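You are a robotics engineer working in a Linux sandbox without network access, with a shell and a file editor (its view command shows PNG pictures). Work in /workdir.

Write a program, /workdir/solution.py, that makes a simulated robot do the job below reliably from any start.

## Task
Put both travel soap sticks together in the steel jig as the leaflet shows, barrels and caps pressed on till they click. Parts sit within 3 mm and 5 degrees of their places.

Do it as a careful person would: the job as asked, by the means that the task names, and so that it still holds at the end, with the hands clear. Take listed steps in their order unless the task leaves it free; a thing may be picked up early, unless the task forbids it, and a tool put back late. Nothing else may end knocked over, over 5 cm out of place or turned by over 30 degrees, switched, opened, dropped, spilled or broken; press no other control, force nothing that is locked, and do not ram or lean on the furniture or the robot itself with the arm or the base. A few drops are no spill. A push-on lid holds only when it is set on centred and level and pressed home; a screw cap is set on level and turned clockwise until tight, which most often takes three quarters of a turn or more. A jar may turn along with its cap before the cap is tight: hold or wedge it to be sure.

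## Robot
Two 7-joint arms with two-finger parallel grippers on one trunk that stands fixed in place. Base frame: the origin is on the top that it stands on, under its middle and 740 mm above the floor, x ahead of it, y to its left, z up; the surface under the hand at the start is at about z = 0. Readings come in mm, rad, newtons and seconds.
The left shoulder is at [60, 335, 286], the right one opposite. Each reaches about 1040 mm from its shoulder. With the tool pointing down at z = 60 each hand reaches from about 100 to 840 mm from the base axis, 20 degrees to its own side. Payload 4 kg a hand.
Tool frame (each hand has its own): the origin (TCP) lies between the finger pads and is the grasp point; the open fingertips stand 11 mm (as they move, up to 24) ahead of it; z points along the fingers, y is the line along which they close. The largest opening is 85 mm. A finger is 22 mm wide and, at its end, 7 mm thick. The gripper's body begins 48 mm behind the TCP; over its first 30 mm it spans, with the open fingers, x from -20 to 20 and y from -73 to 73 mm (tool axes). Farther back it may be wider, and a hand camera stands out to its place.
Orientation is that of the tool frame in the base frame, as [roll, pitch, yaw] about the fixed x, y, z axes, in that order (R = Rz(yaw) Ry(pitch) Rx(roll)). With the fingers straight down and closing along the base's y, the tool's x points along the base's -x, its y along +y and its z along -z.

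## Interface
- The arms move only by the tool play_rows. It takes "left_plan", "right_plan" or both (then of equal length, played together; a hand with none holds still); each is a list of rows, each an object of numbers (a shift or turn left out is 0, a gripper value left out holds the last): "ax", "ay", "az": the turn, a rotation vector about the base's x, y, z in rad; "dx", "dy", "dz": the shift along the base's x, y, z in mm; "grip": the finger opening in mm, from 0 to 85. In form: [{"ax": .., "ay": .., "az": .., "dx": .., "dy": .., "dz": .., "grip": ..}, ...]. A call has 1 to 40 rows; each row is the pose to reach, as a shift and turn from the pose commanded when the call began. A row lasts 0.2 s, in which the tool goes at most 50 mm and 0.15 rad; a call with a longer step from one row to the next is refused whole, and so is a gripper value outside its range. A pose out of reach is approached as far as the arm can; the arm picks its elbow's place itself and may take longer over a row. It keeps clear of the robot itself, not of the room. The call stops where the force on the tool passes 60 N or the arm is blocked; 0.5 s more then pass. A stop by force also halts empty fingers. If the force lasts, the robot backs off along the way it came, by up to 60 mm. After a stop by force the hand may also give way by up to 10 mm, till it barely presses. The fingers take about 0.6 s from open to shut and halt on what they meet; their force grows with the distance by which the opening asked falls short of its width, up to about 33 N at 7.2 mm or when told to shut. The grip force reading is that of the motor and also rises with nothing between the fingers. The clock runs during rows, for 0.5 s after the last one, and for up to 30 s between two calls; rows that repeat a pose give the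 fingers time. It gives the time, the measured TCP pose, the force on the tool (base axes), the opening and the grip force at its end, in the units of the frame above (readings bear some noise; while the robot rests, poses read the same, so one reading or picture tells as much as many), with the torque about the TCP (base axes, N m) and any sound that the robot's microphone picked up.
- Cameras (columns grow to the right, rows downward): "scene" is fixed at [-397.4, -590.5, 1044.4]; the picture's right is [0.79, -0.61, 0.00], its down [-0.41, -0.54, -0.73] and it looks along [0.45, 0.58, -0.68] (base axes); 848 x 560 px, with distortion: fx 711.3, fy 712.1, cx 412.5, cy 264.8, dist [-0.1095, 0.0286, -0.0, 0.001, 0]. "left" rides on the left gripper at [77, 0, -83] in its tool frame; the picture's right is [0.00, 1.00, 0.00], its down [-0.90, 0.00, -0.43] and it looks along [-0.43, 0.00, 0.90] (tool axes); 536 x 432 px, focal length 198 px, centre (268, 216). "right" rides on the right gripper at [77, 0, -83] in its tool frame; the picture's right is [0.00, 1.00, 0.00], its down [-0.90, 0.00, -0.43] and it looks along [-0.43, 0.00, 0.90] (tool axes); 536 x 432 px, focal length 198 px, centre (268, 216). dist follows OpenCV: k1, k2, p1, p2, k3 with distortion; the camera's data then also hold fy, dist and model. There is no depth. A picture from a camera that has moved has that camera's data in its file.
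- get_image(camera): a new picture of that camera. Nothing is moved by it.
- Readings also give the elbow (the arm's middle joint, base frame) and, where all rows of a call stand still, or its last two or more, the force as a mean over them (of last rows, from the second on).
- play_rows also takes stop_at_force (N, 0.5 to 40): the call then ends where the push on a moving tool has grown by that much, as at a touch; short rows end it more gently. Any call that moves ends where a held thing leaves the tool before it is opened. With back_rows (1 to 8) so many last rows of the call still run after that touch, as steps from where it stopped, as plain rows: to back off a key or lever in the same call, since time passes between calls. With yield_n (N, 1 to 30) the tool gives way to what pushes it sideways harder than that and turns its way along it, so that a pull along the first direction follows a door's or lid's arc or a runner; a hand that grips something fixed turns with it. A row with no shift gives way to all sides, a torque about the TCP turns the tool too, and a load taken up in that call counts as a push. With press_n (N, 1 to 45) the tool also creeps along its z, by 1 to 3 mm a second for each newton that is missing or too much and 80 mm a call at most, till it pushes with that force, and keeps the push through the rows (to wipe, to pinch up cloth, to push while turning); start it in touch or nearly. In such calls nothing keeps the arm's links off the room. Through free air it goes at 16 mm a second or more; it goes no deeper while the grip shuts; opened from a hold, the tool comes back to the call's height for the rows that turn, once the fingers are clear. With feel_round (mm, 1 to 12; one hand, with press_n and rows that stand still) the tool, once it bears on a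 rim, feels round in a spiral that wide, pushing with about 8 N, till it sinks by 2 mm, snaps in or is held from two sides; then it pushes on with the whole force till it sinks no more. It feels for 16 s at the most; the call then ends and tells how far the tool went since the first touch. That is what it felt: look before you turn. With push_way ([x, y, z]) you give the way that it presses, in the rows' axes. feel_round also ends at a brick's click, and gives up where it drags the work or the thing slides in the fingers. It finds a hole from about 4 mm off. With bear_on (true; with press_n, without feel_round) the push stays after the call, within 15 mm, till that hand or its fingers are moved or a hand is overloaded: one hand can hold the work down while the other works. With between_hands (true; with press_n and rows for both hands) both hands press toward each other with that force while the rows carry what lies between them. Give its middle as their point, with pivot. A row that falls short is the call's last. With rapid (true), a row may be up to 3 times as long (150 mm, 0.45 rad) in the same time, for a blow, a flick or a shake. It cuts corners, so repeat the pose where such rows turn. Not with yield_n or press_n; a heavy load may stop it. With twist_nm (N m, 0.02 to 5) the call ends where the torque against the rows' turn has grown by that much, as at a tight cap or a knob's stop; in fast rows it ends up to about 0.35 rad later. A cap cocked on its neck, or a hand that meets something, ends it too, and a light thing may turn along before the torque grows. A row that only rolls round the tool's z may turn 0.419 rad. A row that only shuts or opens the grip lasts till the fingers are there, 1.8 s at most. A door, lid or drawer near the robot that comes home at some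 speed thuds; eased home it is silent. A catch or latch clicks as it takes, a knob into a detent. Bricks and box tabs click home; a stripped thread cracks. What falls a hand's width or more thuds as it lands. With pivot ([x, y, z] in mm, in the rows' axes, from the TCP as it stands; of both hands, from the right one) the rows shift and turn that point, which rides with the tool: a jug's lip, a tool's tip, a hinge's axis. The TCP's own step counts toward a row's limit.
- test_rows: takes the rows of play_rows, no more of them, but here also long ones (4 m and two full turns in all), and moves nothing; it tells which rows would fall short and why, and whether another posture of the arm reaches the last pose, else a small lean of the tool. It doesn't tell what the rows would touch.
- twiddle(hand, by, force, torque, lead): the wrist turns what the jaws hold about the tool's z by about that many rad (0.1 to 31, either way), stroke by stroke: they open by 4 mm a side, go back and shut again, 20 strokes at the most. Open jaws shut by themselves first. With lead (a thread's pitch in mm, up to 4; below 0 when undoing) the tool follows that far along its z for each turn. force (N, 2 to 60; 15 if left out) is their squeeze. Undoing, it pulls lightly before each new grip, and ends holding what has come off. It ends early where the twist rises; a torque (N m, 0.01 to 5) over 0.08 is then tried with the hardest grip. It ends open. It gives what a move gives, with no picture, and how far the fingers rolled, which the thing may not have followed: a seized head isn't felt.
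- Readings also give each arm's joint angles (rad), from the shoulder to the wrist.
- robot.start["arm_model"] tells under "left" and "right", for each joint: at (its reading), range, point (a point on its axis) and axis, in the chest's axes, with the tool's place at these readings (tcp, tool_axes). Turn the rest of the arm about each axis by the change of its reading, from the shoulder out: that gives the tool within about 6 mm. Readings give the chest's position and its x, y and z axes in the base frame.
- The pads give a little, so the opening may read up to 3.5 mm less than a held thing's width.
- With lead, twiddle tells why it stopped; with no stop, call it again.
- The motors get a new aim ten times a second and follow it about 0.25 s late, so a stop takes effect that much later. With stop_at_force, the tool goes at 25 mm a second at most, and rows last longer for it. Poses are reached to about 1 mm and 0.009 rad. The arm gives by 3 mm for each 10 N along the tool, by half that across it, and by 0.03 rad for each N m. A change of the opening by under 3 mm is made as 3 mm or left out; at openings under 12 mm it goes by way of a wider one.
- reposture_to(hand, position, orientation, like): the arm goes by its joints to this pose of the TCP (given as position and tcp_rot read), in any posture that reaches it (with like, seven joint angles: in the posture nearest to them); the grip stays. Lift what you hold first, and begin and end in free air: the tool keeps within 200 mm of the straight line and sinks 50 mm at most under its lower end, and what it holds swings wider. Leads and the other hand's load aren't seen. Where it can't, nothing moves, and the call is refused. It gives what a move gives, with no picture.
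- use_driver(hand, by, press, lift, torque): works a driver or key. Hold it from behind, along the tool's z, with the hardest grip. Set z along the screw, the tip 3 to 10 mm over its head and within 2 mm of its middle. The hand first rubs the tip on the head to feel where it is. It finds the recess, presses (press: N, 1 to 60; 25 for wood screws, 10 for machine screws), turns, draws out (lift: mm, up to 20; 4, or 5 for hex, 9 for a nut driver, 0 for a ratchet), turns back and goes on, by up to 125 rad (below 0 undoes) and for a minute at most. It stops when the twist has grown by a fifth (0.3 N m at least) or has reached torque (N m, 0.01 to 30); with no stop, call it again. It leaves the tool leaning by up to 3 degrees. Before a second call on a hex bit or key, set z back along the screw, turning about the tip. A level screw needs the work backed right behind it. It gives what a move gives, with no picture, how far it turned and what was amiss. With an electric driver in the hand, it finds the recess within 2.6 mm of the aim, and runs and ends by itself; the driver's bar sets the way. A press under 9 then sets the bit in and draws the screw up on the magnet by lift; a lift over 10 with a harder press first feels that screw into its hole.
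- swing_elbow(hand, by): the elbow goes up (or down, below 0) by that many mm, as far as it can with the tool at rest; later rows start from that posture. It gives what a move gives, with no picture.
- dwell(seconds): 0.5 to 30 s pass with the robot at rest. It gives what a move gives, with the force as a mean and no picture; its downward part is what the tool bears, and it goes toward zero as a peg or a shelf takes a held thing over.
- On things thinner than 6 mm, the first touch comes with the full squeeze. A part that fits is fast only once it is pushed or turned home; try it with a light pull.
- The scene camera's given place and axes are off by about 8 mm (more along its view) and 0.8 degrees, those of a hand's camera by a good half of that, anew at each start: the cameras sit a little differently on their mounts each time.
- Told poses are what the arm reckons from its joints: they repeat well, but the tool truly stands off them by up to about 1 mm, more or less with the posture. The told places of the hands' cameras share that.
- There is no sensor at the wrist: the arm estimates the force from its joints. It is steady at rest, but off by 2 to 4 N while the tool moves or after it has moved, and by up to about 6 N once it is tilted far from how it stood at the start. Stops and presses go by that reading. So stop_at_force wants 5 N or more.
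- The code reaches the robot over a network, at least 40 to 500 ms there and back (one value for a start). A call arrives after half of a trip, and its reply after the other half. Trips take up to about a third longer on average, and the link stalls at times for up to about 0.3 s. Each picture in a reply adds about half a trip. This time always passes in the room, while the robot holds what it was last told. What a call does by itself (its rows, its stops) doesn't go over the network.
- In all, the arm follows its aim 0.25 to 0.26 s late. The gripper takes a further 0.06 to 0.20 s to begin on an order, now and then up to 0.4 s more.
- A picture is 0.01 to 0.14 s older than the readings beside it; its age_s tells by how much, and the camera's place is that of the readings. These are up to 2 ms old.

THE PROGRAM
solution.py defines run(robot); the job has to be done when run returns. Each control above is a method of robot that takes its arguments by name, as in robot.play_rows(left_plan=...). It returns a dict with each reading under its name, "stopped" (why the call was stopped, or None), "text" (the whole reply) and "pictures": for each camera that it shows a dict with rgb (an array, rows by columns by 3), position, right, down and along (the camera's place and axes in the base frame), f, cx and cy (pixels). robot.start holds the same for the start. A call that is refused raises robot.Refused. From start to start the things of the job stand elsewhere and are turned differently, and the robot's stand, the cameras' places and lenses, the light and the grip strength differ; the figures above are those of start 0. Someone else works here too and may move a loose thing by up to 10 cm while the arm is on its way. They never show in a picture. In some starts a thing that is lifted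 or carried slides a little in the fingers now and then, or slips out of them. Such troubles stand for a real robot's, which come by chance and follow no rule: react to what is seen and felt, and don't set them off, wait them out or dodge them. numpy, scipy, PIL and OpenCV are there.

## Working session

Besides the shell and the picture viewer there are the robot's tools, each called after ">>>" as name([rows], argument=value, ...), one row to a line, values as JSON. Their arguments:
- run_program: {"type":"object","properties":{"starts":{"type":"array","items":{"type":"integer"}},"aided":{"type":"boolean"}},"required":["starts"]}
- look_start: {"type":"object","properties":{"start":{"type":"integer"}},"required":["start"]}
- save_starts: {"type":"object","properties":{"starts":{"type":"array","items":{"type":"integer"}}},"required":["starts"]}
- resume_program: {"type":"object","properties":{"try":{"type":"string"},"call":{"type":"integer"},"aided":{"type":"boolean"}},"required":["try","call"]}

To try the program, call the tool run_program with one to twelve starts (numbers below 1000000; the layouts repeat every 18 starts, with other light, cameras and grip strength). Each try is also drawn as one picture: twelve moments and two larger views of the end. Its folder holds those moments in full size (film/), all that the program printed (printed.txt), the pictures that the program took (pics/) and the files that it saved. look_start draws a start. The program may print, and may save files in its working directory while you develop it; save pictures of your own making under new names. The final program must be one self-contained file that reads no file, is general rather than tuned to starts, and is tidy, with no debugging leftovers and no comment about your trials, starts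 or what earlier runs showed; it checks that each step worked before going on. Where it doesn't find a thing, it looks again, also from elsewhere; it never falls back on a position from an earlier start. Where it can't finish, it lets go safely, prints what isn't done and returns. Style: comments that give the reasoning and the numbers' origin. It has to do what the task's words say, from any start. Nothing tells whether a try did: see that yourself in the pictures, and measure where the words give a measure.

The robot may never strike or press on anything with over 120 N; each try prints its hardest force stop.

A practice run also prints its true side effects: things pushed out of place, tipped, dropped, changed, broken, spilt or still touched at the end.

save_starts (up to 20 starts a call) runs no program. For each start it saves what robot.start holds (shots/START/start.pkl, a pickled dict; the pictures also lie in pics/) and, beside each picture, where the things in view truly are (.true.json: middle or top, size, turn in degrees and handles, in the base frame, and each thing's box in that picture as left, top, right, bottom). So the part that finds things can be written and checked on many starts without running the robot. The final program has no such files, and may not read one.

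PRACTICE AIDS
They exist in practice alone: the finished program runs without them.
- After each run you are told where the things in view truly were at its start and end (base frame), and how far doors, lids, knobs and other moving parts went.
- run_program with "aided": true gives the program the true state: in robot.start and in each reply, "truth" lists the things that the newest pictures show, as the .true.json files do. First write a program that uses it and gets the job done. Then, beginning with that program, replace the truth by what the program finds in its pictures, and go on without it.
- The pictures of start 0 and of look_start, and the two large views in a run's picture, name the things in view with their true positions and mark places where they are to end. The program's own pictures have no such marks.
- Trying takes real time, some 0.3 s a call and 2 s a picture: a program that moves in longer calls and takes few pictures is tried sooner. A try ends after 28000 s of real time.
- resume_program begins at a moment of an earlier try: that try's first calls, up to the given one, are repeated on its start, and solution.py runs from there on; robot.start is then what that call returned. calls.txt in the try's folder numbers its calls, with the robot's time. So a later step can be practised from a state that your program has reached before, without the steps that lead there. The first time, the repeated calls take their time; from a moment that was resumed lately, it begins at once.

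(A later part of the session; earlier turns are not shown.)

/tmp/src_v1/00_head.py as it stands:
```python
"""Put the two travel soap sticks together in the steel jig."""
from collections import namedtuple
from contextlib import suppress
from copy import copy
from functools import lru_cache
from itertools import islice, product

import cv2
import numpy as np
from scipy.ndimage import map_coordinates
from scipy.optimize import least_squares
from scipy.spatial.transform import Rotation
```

```bash
cd /workdir && wc -l src/*.py && cat src/00_head.py src/10_geometry.py src/30_search.py
```

```text
   19 src/00_head.py
  295 src/10_geometry.py
  302 src/20_vision.py
  222 src/30_search.py
  244 src/40_motion.py
  140 src/50_planning.py
  188 src/60_scene.py
  297 src/70_job.py
 1707 total
"""Put the two travel soap sticks together in the steel jig.

Both hands first tour the table. Models of the jig and the eight parts are fitted to their
pictures, which also calibrates the cameras. The parts then go in as the leaflet shows: feet,
barrels, sticks, caps. Each is measured from close by before it is gripped, in the fingers over
its seat, and again once it is let go; barrels and caps also have to be heard to click. After
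any setback the hand is freed and the table toured anew, and a fallen part is stood up again.
"""
from collections import namedtuple
from contextlib import suppress
from copy import copy
from functools import lru_cache
from itertools import islice, product

import cv2
import numpy as np
from scipy.ndimage import map_coordinates
from scipy.spatial.transform import Rotation

# ---------------------------------------------------------------------------
# Shapes (mm, rad). Overall sizes are the parts' own; steps, labels and the
# robot's outline were measured in calibrated close-up pictures.
# ---------------------------------------------------------------------------

UP = np.array([0.0, 0.0, 1.0])
SIDE = {"left": 1.0, "right": -1.0}
COLOURS = ("green", "purple")
KINDS = ("foot", "barrel", "stick", "cap")  # the leaflet's steps 2 to 5

CASE_RADIUS = {"green": 17.5, "purple": 22.5}
# A part is a stack of cylinders: (radius beyond the case's, bottom, top, look). It has its
# case's own colour or is white; through the barrel's two open ends anything may show.
PROFILE = {
    "foot": [(-0.2, 0, 16, "own"), (-5.3, 16, 21.8, "own"), (-6.6, 21.8, 23.3, "own")],
    "barrel": [(-5, -0.01, 60.01, "any"), (0, 0, 7.2, "white"), (0, 7.2, 33.3, "own"),
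               (0, 33.3, 42, "white"), (-2.2, 42, 60, "white")],
    "stick": [(-6.8, 0, 1.5, "own"), (-5.5, 1.5, 68.5, "own"), (-6.8, 68.5, 70, "own")],
    "cap": [(0.5, 0, 38, "own"), (-1.5, 38, 40, "own")],
}
# Circles on top where the brightness jumps: (radius beyond the case's, height, +1 if lighter inside).
RIM = {"foot": (-5.5, 22.3, 1), "barrel": (-5.1, 60.0, -1)}
PLATE = np.array([200.0, 85.0, 13.0])  # to the middle of its chamfer
RING_TOP = 20.0
RING_WALL = (0.75, 5.5)  # inner and outer radius, beyond the case's
RING_OFFSET = {"green": 52.0, "purple": -52.0}  # along the plate, from its middle
SEAT = {"foot": 14.0, "barrel": 31.0, "stick": 37.3, "cap": 73.0}  # undersides, once home
SHOULDER = {hand: np.array([60.0, 330.0 * side, 286.0]) for hand, side in SIDE.items()}
UPPER_ARM, FOREARM, WRIST_BEHIND_TCP = 421.0, 314.0, 310.0  # from the arm model


def unit(v):
    return v / np.linalg.norm(v, axis=-1, keepdims=True)


def level(angle):
    """The horizontal unit vector at this bearing."""
    return np.array([np.cos(angle), np.sin(angle), 0.0])


SPOKES = np.array([level(angle) for angle in np.linspace(0, 2 * np.pi, 48, endpoint=False)])


def turn(rotvec):
    return Rotation.from_rotvec(rotvec).as_matrix()


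def wrap(angle):
    return (angle + np.pi) % (2 * np.pi) - np.pi


def apart(a, b):
    """The horizontal distance between points."""
    return np.linalg.norm((a - b)[..., :2], axis=-1)


def axes_along(axis):
    """Right-handed axes (as columns) whose third is the given one."""
    first = unit(np.cross(axis, np.eye(3)[np.argmin(np.abs(axis))]))
    return np.column_stack([first, np.cross(axis, first), axis])


class Box:
    """A solid given by its middle, its axes (columns) and its half sizes."""

    CORNERS = np.array(list(product((-1, 1), repeat=3)))

    def __init__(self, centre, axes, half, colour=None):
        self.centre = np.asarray(centre, float)
        self.axes = axes
        self.half = np.asarray(half, float)
        self.colour = colour

    @classmethod
    def spanning(cls, xs, ys, zs):
        ends = np.array([xs, ys, zs], float)
        return cls(ends.mean(1), np.eye(3), np.ptp(ends, axis=1) / 2)

    def placed(self, origin, axes):
        return type(self)(origin + axes @ self.centre, axes @ self.axes, self.half, self.colour)

    def corners(self):
        return self.centre + (self.CORNERS * self.half) @ self.axes.T

    def rounded(self, grid):
        return grid

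    def surface(self):
        """Points all over it, at most 10 mm apart."""
        grid = np.array(list(product(*[np.linspace(-1, 1, int(half / 5) + 2) for half in self.half])))
        return self.centre + (self.rounded(grid[np.abs(grid).max(1) == 1]) * self.half) @ self.axes.T

    def beyond(self, local):
        return np.abs(local) - self.half

    def distance(self, points):
        """From each point to the surface; below zero inside."""
        beyond = self.beyond((points - self.centre) @ self.axes)
        return np.linalg.norm(np.maximum(beyond, 0), axis=-1) + np.minimum(beyond.max(-1), 0)

    def crossing(self, start, rays):
        a, b = (-self.half - start) / rays, (self.half - start) / rays
        return np.minimum(a, b).max(-1), np.maximum(a, b).min(-1)

    def hit(self, origin, rays):
        """How far along each ray the solid begins; infinite where the ray misses."""
        near, far = self.crossing((origin - self.centre) @ self.axes, rays @ self.axes + 1e-9)
        return np.where((near < far) & (near > 0), near, np.inf)


class Cylinder(Box):
    """The cylinder that fills such a box along its third axis."""

    @classmethod
    def between(cls, start, end, radius, colour=None):
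        start, end = np.asarray(start, float), np.asarray(end, float)
        half = (radius, radius, np.linalg.norm(end - start) / 2)
        return cls((start + end) / 2, axes_along(unit(end - start)), half, colour)

    def rounded(self, grid):
        radial = np.maximum(np.hypot(grid[:, :1], grid[:, 1:2]), 1)
        return np.hstack([grid[:, :2] / radial, grid[:, 2:]])

    def beyond(self, local):
        radial = np.hypot(local[..., 0], local[..., 1])
        return np.stack([radial, np.abs(local[..., 2])], -1) - self.half[1:]

    def crossing(self, start, rays):
        speed = rays[..., 0] ** 2 + rays[..., 1] ** 2
        middle = -(rays[..., :2] @ start[:2]) / speed
        chord = middle ** 2 - (start[:2] @ start[:2] - self.half[0] ** 2) / speed
        chord = np.sqrt(np.maximum(chord, 0))
        a, b = (-self.half[2] - start[2]) / rays[..., 2], (self.half[2] - start[2]) / rays[..., 2]
        return (np.maximum(middle - chord, np.minimum(a, b)),
                np.minimum(middle + chord, np.maximum(a, b)))


class Thing:
    """Something rigid: an origin in the middle of its underside, and its axes."""

    def __init__(self, origin, axes):
        self.origin = np.asarray(origin, float)
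        self.axes = axes
        self._solids = None

    def at(self, origin, axes=None):
        """The same thing somewhere else."""
        twin = object.__new__(type(self))
        twin.__dict__.update(self.__dict__)
        Thing.__init__(twin, origin, self.axes if axes is None else axes)
        return twin

    def placed(self, origin, axes):
        return self.at(origin + axes @ self.origin, axes @ self.axes)

    def within(self, origin, axes):
        """As seen from the frame with this origin and these axes."""
        return self.placed(-origin @ axes, axes.T)

    def effective(self, rotvecs):
        """That share of a turn which makes a difference."""
        return rotvecs

    def nudged(self, shift, rotvec=np.zeros(3)):
        """Shifted, and turned about its middle."""
        spin = turn(self.effective(rotvec))
        return self.at(self.middle + shift + spin @ (self.origin - self.middle), spin @ self.axes)

    def solids(self):
        if self._solids is None:
            self._solids = [solid.placed(self.origin, self.axes) for solid in self.shape]
        return self._solids


def solids_of(things):
    return [solid for thing in things for solid in thing.solids()]


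class Part(Thing):
    def __init__(self, colour, kind):
        super().__init__(np.zeros(3), np.eye(3))
        self.colour, self.kind, self.name = colour, kind, f"{colour} {kind}"
        self.shape = [Cylinder.between(low * UP, high * UP, CASE_RADIUS[colour] + extra,
                                       colour if look == "own" else look)
                      for extra, low, high, look in PROFILE[kind]]
        self.radius = max(solid.half[0] for solid in self.shape)
        self.height = PROFILE[kind][-1][2]
        coloured = [solid for solid in self.shape if solid.colour == colour]
        self.waist = max(coloured, key=lambda solid: solid.half[2]).centre[2]  # height of its colour's middle

    @property
    def axis(self):
        return self.axes[:, 2]

    @property
    def middle(self):
        return self.origin + self.axis * self.height / 2

    @property
    def stage(self):
        """0 when it is upside down, 1 on its side, 2 upright."""
        return int(np.rint(self.axis[2] / 1.4)) + 1

    def effective(self, rotvecs):
        return rotvecs - (rotvecs @ self.axis)[..., None] * self.axis

    def centred(self, middle, axis):
        return self.at(middle - axis * self.height / 2, axes_along(axis))

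    def flipped(self):
        """End for end in the same place."""
        return self.centred(self.middle, -self.axis)

    def outline(self, eye):
        """Points and tangents of the lines where its colour may end, seen from eye."""
        points, tangents = [], []
        for solid in self.solids():
            if solid.colour == self.colour:
                radius, _, half = solid.half
                local = [(radius * SPOKES + end * UP, np.cross(UP, SPOKES)) for end in (-half, half)]
                x, y, _ = (eye - solid.centre) @ solid.axes
                heights = np.linspace(-half, half, int(half) + 2)[1:-1, None]
                if np.hypot(x, y) > radius:
                    for side in (-1, 1):
                        limb = level(np.arctan2(y, x) + side * np.arccos(radius / np.hypot(x, y)))
                        local.append((radius * limb + heights * UP, UP + 0 * heights))
                points += [solid.centre + p @ solid.axes.T for p, _ in local]
                tangents += [t @ solid.axes.T for _, t in local]
        return np.vstack(points), np.vstack(tangents)


class Jig(Thing):
    name, kind, colour = "jig", "jig", "grey"
    # The plate's sides mirror the table, and the gap round a foot takes on the foot's colour.
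    shape = [Box(PLATE[2] / 2 * UP, np.eye(3), PLATE / 2),
             Box(PLATE[2] * UP, np.eye(3), (*PLATE[:2] / 2, 0.01), "grey")]
    shape += [Cylinder.between((x, 0, PLATE[2]), (x, 0, top), CASE_RADIUS[case] + extra, tint)
              for case, x in RING_OFFSET.items()
              for extra, top, tint in ((RING_WALL[1], RING_TOP, "grey"), (3, RING_TOP + 0.01, case))]

    @property
    def middle(self):
        return self.origin + PLATE[2] * UP

    def ring(self, colour):
        return self.origin + RING_OFFSET[colour] * self.axes[:, 0]

    def seat(self, part):
        """The part as it sits when it is home."""
        return part.at(self.ring(part.colour) + SEAT[part.kind] * UP, np.eye(3))

    def covers(self, point):
        return self.solids()[0].distance(np.array([*point[:2], 1.0])) < 0

    def outline(self, eye):
        corners = self.solids()[1].corners()[[1, 3, 7, 5, 1]]
        sides = [np.linspace(a, b, int(np.linalg.norm(b - a) / 4))[1:-1]
                 for a, b in zip(corners, corners[1:])]
        return np.vstack(sides), np.vstack([unit(s[-1] - s[0]) + 0 * s for s in sides])


# What stands fixed of the robot: the pole with its base and bracket, and the arms' columns.
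TRUNK = [Cylinder.between((0, 0, 0), (0, 0, 48), 51),
         Box.spanning((-36, 36), (-36, 36), (48, 86)),
         Box.spanning((-120, 71), (-26, 26), (86, 102)),
         Cylinder.between((-9, 0, 100), (-184, 0, 800), 18)]
for _x, _y, _ in SHOULDER.values():
    TRUNK += [Cylinder.between((_x, _y, 0), (_x, _y, 210), 48),
              Box.spanning((_x - 72, _x), (_y - 36, _y + 36), (0, 110)),
              Cylinder.between((_x, _y, 210), (_x, _y, 345), 68)]


def fingertip(opening):
    """How far the tips stand ahead of the TCP: 11 mm when open, and they swing on 57 mm links."""
    return np.sqrt(57.15 ** 2 - (opening / 2 - 4.9) ** 2) - 32.0


def hand_shape(opening):
    """The gripper and the wrist as solids in the tool's frame."""
    tip, inner = fingertip(opening), opening / 2
    shape = [Box.spanning((-20, 20), (-70, 70), (-100, -48)),  # palm and outer links
             Box.spanning((-55, -30), (-22, 22), (-121, -84)),  # box opposite the camera
             Box.spanning((40, 75), (-46, 46), (-170, -132)),  # the wrist's own sensor head
             Cylinder.between(-100 * UP, -140 * UP, 39),
             Cylinder.between(-140 * UP, -(WRIST_BEHIND_TCP + 45) * UP, 47)]
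    for s in (-1, 1):
        shape += [Box.spanning((-11, 11), (s * inner, s * (inner + 7.5)), (tip - 7, tip)),
                  Box.spanning((-11, 11), (s * inner, s * (inner + 14)), (tip - 40, tip - 7)),
                  Box.spanning((-19, 19), (s * inner, s * (inner + 35)), (-48, tip - 40))]
    return shape


CAMERA_BODY = Box.spanning((58, 97), (-14, 14), (-116, -83))


# ---------------------------------------------------------------------------
# Finding the table, the jig and the parts
# ---------------------------------------------------------------------------

# Doubts for adjust(): shifts (mm) and turns (rad).
SLIDING = np.array([10, 10, 0, 0, 0, 0.2])
STACKED = np.array([2, 2, 5, 0, 0, 0])
TUMBLED = np.array([10, 10, 5, 0.2, 0.2, 0.2])

# A part's axis when it is upside down, on its side, and upright.
ATTITUDES = [[-UP], [level(angle) for angle in np.radians(np.arange(0, 360, 30))], [UP]]
# Its axis when it leans on something.
LEANING = [np.sin(lean) * axis + np.cos(lean) * UP
           for lean in np.radians([22, 45, 68, 112, 135, 158]) for axis in ATTITUDES[1]]
FOUND = 0.62  # score from which a part counts as found


class Table:
    """A map of where the bare top was seen, and of how high things may stand elsewhere."""

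    CELL = 4.0
    CORNER = np.array([-400.0, -900.0])
    SHAPE = (290, 450)

    def __init__(self, views):
        bare = np.zeros(self.SHAPE, bool)
        for view in views:
            shown, grey = self.flatten(view, 0)
            bare |= shown & (np.abs(grey - TABLE_RATIOS.sum() / 2) < 0.08)
        self.bare = cv2.morphologyEx(bare.astype(np.uint8), cv2.MORPH_OPEN, self.square(12))
        self.chart([])

    def chart(self, parts):
        """Work out the map; round these parts there is table, too."""
        bare, cells = self.bare.copy(), self.cells(0)
        for part in parts:
            bare[apart(cells, part.middle) < max(part.radius, part.height / 2) + 16] = 1
        # Gaps up to 160 mm are the jig, the parts and the robot; wider ones are foreign ground.
        foreign = cv2.morphologyEx(1 - bare, cv2.MORPH_OPEN, self.square(160))
        foreign = cv2.dilate(foreign, self.square(28)) & (1 - bare)
        abroad = cv2.distanceTransform(foreign, cv2.DIST_L2, 5) * self.CELL
        self.inland = cv2.distanceTransform(1 - foreign, cv2.DIST_L2, 5) * self.CELL - abroad
        # Any of it may be the leaflet, whose sheet rises 2 mm per mm to 265 mm, with sheer sides.
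        rise = cv2.dilate(2 * abroad, self.square(260)[:1]) * foreign
        self.heights = cv2.dilate(np.minimum(rise, 270), self.square(12))

    @classmethod
    def square(cls, size):
        return np.ones((int(size / cls.CELL) | 1,) * 2, np.uint8)

    @classmethod
    def cells(cls, height):
        places = cls.CORNER + cls.CELL * np.indices(cls.SHAPE).transpose(1, 2, 0)
        return np.dstack([places, np.full(cls.SHAPE, float(height))])

    @classmethod
    def flatten(cls, view, height):
        """For each cell at this height: whether the view shows it, and how grey it looks."""
        pixels = view.project(cls.cells(height))
        hidden = view.cast(pixel_grid((0, 0), view.size, 4), view.screens)[0] >= 0
        shown = view.shows(pixels) & (sample(hidden.astype(np.float32), pixels / 4) == 0)
        return shown, sample(view.maps["grey"], pixels)

    def read(self, layer, points):
        index = np.rint((points[..., :2] - self.CORNER) / self.CELL).astype(int)
        index = np.clip(index, 0, np.array(self.SHAPE) - 1)
        return layer[index[..., 0], index[..., 1]]


def ring_evidence(jig, views):
    """Above zero if the large ring is at the end where the jig's model has it.

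    Only the large ring has an edge at its outer radius, only the small one at its inner."""
    circles = ((CASE_RADIUS["purple"] + RING_WALL[1], 1), (CASE_RADIUS["green"] + RING_WALL[0], -1))
    evidence = 0.0
    for view in views:
        grey = np.log(cv2.GaussianBlur(view.rgb.mean(2), (0, 0), 0.7) + 8)
        steepness = np.hypot(*np.gradient(grey))
        for colour, end in (("purple", 1), ("green", -1)):
            centre = jig.ring(colour) + (RING_TOP - 1) * UP
            pixels = np.array([view.project(centre + radius * SPOKES) for radius, _ in circles])
            shown = np.all(view.shows(pixels) & (view.cast(pixels, view.screens)[0] < 0), axis=0)
            edges = [sign for _, sign in circles] @ np.minimum(sample(steepness, pixels), 0.1)
            # From aslant the rings' walls smear over both circles.
            evidence += end * np.mean(edges * shown) * unit(view.eye - centre)[2] ** 4
    return evidence


def guess_jig(views):
    """The best place for a grey oblong of the plate's size with table all round it."""
    total = count = 0
    for view in views:
        shown, grey = Table.flatten(view, PLATE[2])
        total, count = total + shown * np.sign(grey), count + shown
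    grey = (total / np.maximum(count, 1)).astype(np.float32)
    places = Table.cells(0)
    offsets = Table.CELL * (np.indices((71, 71)).transpose(1, 2, 0) - 35)
    best = (-np.inf, None)
    for angle in np.radians(np.arange(0, 180, 3)):
        axes = turn(angle * UP)
        beyond = np.max(np.abs(offsets @ axes[:2, :2]) - PLATE[:2] / 2, axis=2)
        plate, border = beyond < 0, (beyond > 0) & (beyond < 24)
        score = cv2.filter2D(grey, -1, plate / plate.sum() - border / border.sum())
        score[~in_work_area(places)] = -np.inf
        if score.max() > best[0]:
            best = (score.max(), Jig(places.reshape(-1, 3)[score.argmax()], axes))
    return best[1]


def patches(view, colour, known):
    """The middles of the patches of this colour that no known part accounts for; pale veins in
    the soap are bridged."""
    mask = (view.maps[colour] > 0).astype(np.uint8)
    mask[mask > 0] = view.cast(np.argwhere(mask)[:, ::-1], solids_of(known))[0] < 0
    mask = cv2.morphologyEx(mask, cv2.MORPH_OPEN, np.ones((2, 2), np.uint8))
    mask = cv2.morphologyEx(mask, cv2.MORPH_CLOSE, np.ones((5, 5), np.uint8))
    _, _, stats, middles = cv2.connectedComponentsWithStats(mask)
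    return middles[1:][stats[1:, cv2.CC_STAT_AREA] >= 25] - 1  # the even opening shifts by a pixel


def resting_guesses(part, axis, spots, table, jig):
    """The part at rest with this axis, wherever one of the (view, pixel) spots points to."""
    waist = part.waist
    above = part.radius * np.hypot(*axis[:2]) + max(waist * axis[2], (waist - part.height) * axis[2])
    places = []
    for (view, pixel), floor in product(spots, (0, PLATE[2], RING_TOP)):
        # Of a barrel's label only the near side shows.
        ray = view.rays(pixel)
        behind = 0.8 * part.radius * (part.kind == "barrel") * unit(ray - ray @ axis * axis)
        place = view.on_level(pixel, floor + above - behind[2]) + behind
        on_table = in_work_area(place) and table.read(table.inland, place) > -35  # its edging is not brown
        is_new = all(np.linalg.norm(place - other) > 5 for other in places)
        if is_new and (jig.covers(place) if floor else on_table):
            places.append(place)
    return [part.at(place - waist * axis, axes_along(axis)) for place in places]


def collide(part, other):
    """Whether two parts would be in each other; the parts of one case do nest."""
    if part.colour == other.colour and apart(part.middle, other.middle) < 4 and part.origin[2] > PLATE[2] - 3:
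        return abs(part.origin[2] - other.origin[2]) < abs(SEAT[part.kind] - SEAT[other.kind]) - 5
    return min(solid.distance(part.middle) for solid in other.solids()) < 6


def best_matches(matches, known):
    """The parts that the views bear out: one for each name and place."""
    found = []
    for score, part in ranked(matches):
        if score > FOUND and not any(other.name == part.name or collide(part, other) for other in known + found):
            found.append(part)
    return found


def search(parts, tumbled, views, table, jig, known):
    """Those of the parts that stand somewhere or, if they may have tumbled, rest in any way."""
    spots = {colour: [(view, pixel) for view in views for pixel in patches(view, colour, known)]
             for colour in {part.colour for part in parts}}
    others, matches = [jig] + known, []

    def likeliest(part, axes):
        guesses = ranked(Match(likeness(guess, views, others), guess) for axis in axes
                         for guess in resting_guesses(part, axis, spots[part.colour], table, jig))
        return [guess for score, guess in guesses[:min(2 + len(axes), 7)] if score > 0.2]

    for part in parts:
        own = [match(guess, SLIDING, views, others, 0.02 * (guess.axis[2] < 1))
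               for axes in (ATTITUDES if tumbled else ATTITUDES[-1:]) for guess in likeliest(part, axes)]
        if tumbled:
            # A part may also have dropped onto its stack, or lean on something.
            own += [match(jig.seat(part).nudged(proud * UP), STACKED, views, others) for proud in (0, 8, 18)]
            guesses = [fitted for _, fitted in ranked(own)[:3]]
            if ranked(own)[0].score < 0.75:
                guesses += likeliest(part, LEANING)
            guesses = [adjust([guess], TUMBLED, views, others, (8, 5))[0][0] for guess in guesses]
            own += [match(guess, TUMBLED, views, others, 0.08) for guess in guesses]
        matches += own
    return best_matches(matches, known)


def cap_vote(view, cap, screens):
    """Above zero if the cap is closed at the end where its model is.

    The darkest of the open end is at most 0.4 times as bright as the darkest of its rim, that
    of the closed end at least 0.7 times, even with a shadow across it. Near views count most."""
    end = np.sign(cap.axis @ (view.eye - cap.middle))
    centre = cap.middle + end * cap.axis * cap.height / 2
    pixels = view.project(centre + np.multiply.outer([0.33, 0.67, 0.93], cap.radius * SPOKES) @ cap.axes.T)
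    far = np.linalg.norm(view.eye - centre)
    facing = end * cap.axis @ (view.eye - centre) / far
    clear = view.shows(pixels) & (view.cast(pixels, screens)[1] > far)
    if facing < 0.3 or clear.all(0).mean() < 0.6:
        return 0.0
    *inner, rim = sample(view.rgb.mean(2), pixels)[:, clear.all(0)]
    return end * np.sign(np.percentile(inner, 15) - 0.55 * np.percentile(rim, 15)) * facing / far ** 2


def neck_vote(view, barrel, screens):
    """From -1 to 1: how clearly the barrel's white neck shows against the table where its model has it."""
    pixels = view.project(barrel.solids()[-1].surface())
    telling = view.shows(pixels) & (view.cast(pixels, screens)[0] < 0)
    return np.mean(telling * np.sign(sample(view.maps["grey"], pixels) - PALE))


def right_way_round(part, views, others):
    """The coloured outline of a stick, a cap and a lying barrel is all but the same either way round."""
    def votes(vote, guess):
        return sum(vote(view, guess, solids_of(others) + view.screens) for view in views)

    if part.kind == "stick" and part.stage == 0 or part.kind == "cap" and votes(cap_vote, part) < 0:
        return part.flipped()
    if part.kind == "barrel" and part.stage == 1:
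        other = part.at(part.origin + 2 * part.waist * part.axis, axes_along(-part.axis))
        if votes(neck_vote, other) > votes(neck_vote, part) + 0.7:
            return other
    return part


def resting(part, spot, axis):
    """The part standing or lying on the table with its middle over this spot."""
    return part.centred(np.array([*spot[:2], part.height / 2 if axis[2] else part.radius]), axis)
```

```bash
cd /workdir && cat src/60_scene.py
```

```text
# ---------------------------------------------------------------------------
# Keeping track of the things and choosing the next move
# ---------------------------------------------------------------------------

PARTS = [Part(colour, kind) for kind in KINDS for colour in COLOURS]  # in the leaflet's order
Move = namedtuple("Move", "arm held pick goal place")  # pick and place are poses of the tool


class Scene:
    """What is known of the things, and what can be done with them."""

    def __init__(self, arms):
        self.arms = arms
        self.table = self.jig = None
        self.parts = {}  # by name, those whose resting place is known
        self.home = set()  # names of the parts that were felt and seen to go home
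        self.chance = np.random.default_rng(0)
        self.setbacks = 0  # with the present part; each makes the next choice of hand and grip more varied

    def things(self, without=None):
        return [thing for thing in (self.jig, *self.parts.values()) if not without or thing.name != without.name]

    def beneath(self, part):
        """The jig and the parts on which this one rests."""
        stack = [other for other in self.things(part)[1:] if apart(other.middle, part.middle) < 12]
        return stack + [self.jig] * bool(self.jig.covers(part.middle))

    def seat(self, part):
        """Where the part belongs: on its foot's axis, which has 0.75 mm of play in the ring."""
        seat = self.jig.seat(part)
        base = self.parts.get(f"{part.colour} {'foot' if part.kind == 'barrel' else 'barrel'}")
        if part.kind != "foot" and base and apart(base.origin, seat.origin) < 3:
            seat = seat.at([*base.origin[:2], seat.origin[2]])
        return seat

    def shift_jig(self, jig):
        """Take over a new place of the jig, along with what is on it."""
        for name, part in self.parts.items():
            if self.jig.covers(part.middle):
                self.parts[name] = part.within(self.jig.origin, self.jig.axes).placed(jig.origin, jig.axes)
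        self.jig = jig

    def is_gone(self, part, views):
        """Whether the views show the part's place well enough, and no such part about there."""
        if any(f"{part.colour} {kind}" in self.home for kind in KINDS[KINDS.index(part.kind) + 1:]):
            return False  # what was fitted over it hides it and keeps it there
        others = self.things(part)
        (fitted,), (seen,) = adjust([part], SLIDING / 4, views, others)
        areas = [sum(overlap(view, guess, others)[0] for view in views) for guess in (part, fitted)]
        return seen < 0.4 and all(wrong > 0.3 + 2 * right for right, wrong in areas)

    def take_stock(self, views):
        """Find the jig and the parts in the views of a tour. The first time, while they are spread
        all over the table, the cameras are calibrated on them."""
        first = self.table is None
        cameras = [arm.camera for arm in self.arms if first]
        (jig,), (seen,) = adjust([guess_jig(views)], SLIDING, views, (), (12, 8, 4, 2), cameras)
        if seen < 0.5:
            raise Trouble("the jig was not found")
        if (ring_evidence(jig, views) if first else jig.axes[:, 0] @ self.jig.axes[:, 0]) < 0:
            jig = jig.nudged(0, np.pi * UP)
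        self.shift_jig(jig)
        self.table = self.table or Table(views)

        for part in PARTS[::-1]:
            if part.name in self.home and self.is_gone(self.parts[part.name], views):
                self.home.remove(part.name)
        found = [part for part in self.parts.values() if part.name in self.home]
        loose = [part for part in self.parts.values() if part.name not in self.home]
        matches = [match(part, SLIDING, views, self.things(part)) for part in loose]
        found += [part for part in best_matches(matches, found)
                  if apart(part.middle, self.parts[part.name].middle) < 4]
        for tumbled in (False, True) if first else (True,):
            missing = [part for part in PARTS if all(part.name != other.name for other in found)]
            found += search(missing, tumbled, views, self.table, jig, found)
            (jig, *found), _ = adjust([jig, *found], SLIDING, views, (), (4, 2), cameras)
        for arm in self.arms:
            arm.update()
        self.jig, self.parts = jig, {part.name: part for part in found}
        self.parts = {part.name: jig.seat(part) if part.name in self.home
                      else right_way_round(part, views, self.things(part)) for part in found}
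        self.table.chart(found)

    def space(self, arm, opening, held, close=()):
        names = [thing.name for thing in (*close, held) if thing]
        solids = TRUNK + solids_of(thing for thing in self.things() if thing.name not in names)
        solids += solids_of(other for other in self.arms if other is not arm)
        return Space(arm.hand, opening, held, self.table, solids, solids_of(close))

    def way(self, arm, pose, part, opening, held, margin=MARGIN):
        """The way out from where the part rests: with it in the fingers, or leaving it there."""
        close = self.beneath(part)
        top = max([solid.corners()[:, 2].max() for solid in solids_of(close)], default=0)
        lift = max(top - part.origin[2], 0) + 6
        return self.space(arm, opening, held, close if held else close + [part]).way_out(pose, lift, margin)

    def route(self, arm, lead, way, opening, held, margin=MARGIN):
        """A path that the arm can follow from the end of `lead` to the top of a way, and on down it."""
        crossings = self.space(arm, opening, held).crossings((lead or [arm.pose])[-1], way[-1], margin)
        return next((path for path in islice(crossings, 3) if arm.can_follow(lead + path + way[-2::-1])), None)

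    def stances(self, arm, held, part):
        """The poses in which the arm has room to hold the part where it rests, each with a cost."""
        space, options = self.space(arm, open_for(held), None, self.beneath(part) + [part]), []
        for approach in approaches(held, part):
            pose = holding_pose(arm.hand, held, part, approach)
            if space.in_reach(pose) and (gaps := space.gaps(pose)).min() >= MARGIN:
                cramped = 1 - gaps[space.credit == 0].min() / ROOMY
                wound = (pose.heading - arm_bearing(arm.hand, pose)) / 2.8
                stretched = (np.linalg.norm(pose.wrist - SHOULDER[arm.hand]) - 460) / 230
                whim = 0.5 * self.setbacks * self.chance.random()
                options.append((3 * cramped + wound ** 4 + stretched ** 4 + whim, pose))
        return options

    def passable(self, arm, held, part, options):
        """The best few of the stances that can be entered and left, as (empty, loaded) ways."""
        for _, pose in sorted(options, key=lambda option: option[0])[:8]:
            loaded = self.way(arm, pose, part, girth(held), held)
            empty = loaded and self.way(arm, pose, part, open_for(held), None)
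            if empty:
                yield empty, loaded

    def delivery(self, arm, lead, held, goal, options=None):
        """The pose in which the arm can set what it holds down at the goal, or None."""
        heading = (lead or [arm.pose])[-1].heading
        options = [(cost + 0.2 * abs(pose.heading - heading), pose)
                   for cost, pose in options or self.stances(arm, held, goal)]
        for _, way in self.passable(arm, held, goal, options):
            if self.route(arm, lead, way, girth(held), held):
                return way[0]
        return None

    def move(self, part, goal):
        """A way for one hand to take the part and set it down at the goal, or None."""
        candidates = []
        whims = {arm: max(self.setbacks - 1, 0) * self.chance.random() for arm in self.arms}
        for held, arm in product(grips(part, self.jig.covers(goal.origin)), self.arms):
            picks = self.stances(arm, held, part)
            places = picks and self.stances(arm, held, goal)
            if places:
                cost = sum(min(cost + 2 * abs(pose.tilt) + 2 * pose.tilt ** 2 for cost, pose in options)
                           for options in (picks, places))
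                candidates.append((cost + whims[arm], arm, held, picks, places))
        for _, arm, held, picks, places in sorted(candidates, key=lambda candidate: candidate[0]):
            for empty, loaded in self.passable(arm, held, part, picks):
                path = self.route(arm, [], empty, open_for(held), None)
                if path:
                    place = self.delivery(arm, path + empty[-2::-1] + loaded[1:], held, goal, places)
                    if place:
                        return Move(arm, held, empty[0], goal, place)
                    break
        return None

    def stopovers(self, part, axes):
        """The part at rest, with each of these axes, on the emptiest spots that both arms reach."""
        spots = np.array(list(product(range(130, 331, 10), range(-250, 251, 10), [0.0])))
        room = np.min([solid.distance(spots + 10 * UP) for solid in TRUNK + solids_of(self.things(part))]
                      + [self.table.read(self.table.inland, spots) - 40], axis=0)
        for _ in range(4):
            spot = spots[room.argmax()]
            if room.max() < part.radius + MARGIN:
                return
            room[apart(spots, spot) < 80] = 0
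            yield from (resting(part, spot, axis) for axis in axes)

    def moves(self, part, goals):
        return filter(None, (self.move(part, goal) for goal in goals))

    def onward(self, part):
        """Upside down, a part is laid on its side; from its side it is stood up; standing, it is fitted."""
        stage = part.stage
        goals = [self.seat(part)] if stage == 2 else self.stopovers(part, ATTITUDES[stage + 1])
        return next(self.moves(part, goals), None)

    def plan(self, part):
        """The next move for the part. If it is too awkwardly placed to go onward, it is first
        carried to a spot where it is not; failing that, its loose neighbours make room."""
        def shifts(thing):
            return self.moves(thing, self.stopovers(thing, ATTITUDES[thing.stage]))

        loose = [other for other in self.things(part)[1:] if other.name not in self.home]
        loose.sort(key=lambda other: apart(other.middle, part.middle))
        return (self.onward(part)
                or next((move for move in shifts(part) if self.onward(move.goal)), None)
                or next((move for other in loose if apart(other.middle, part.middle) < 100
                         for move in shifts(other) if apart(move.goal.middle, part.middle) > 100), None))
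```

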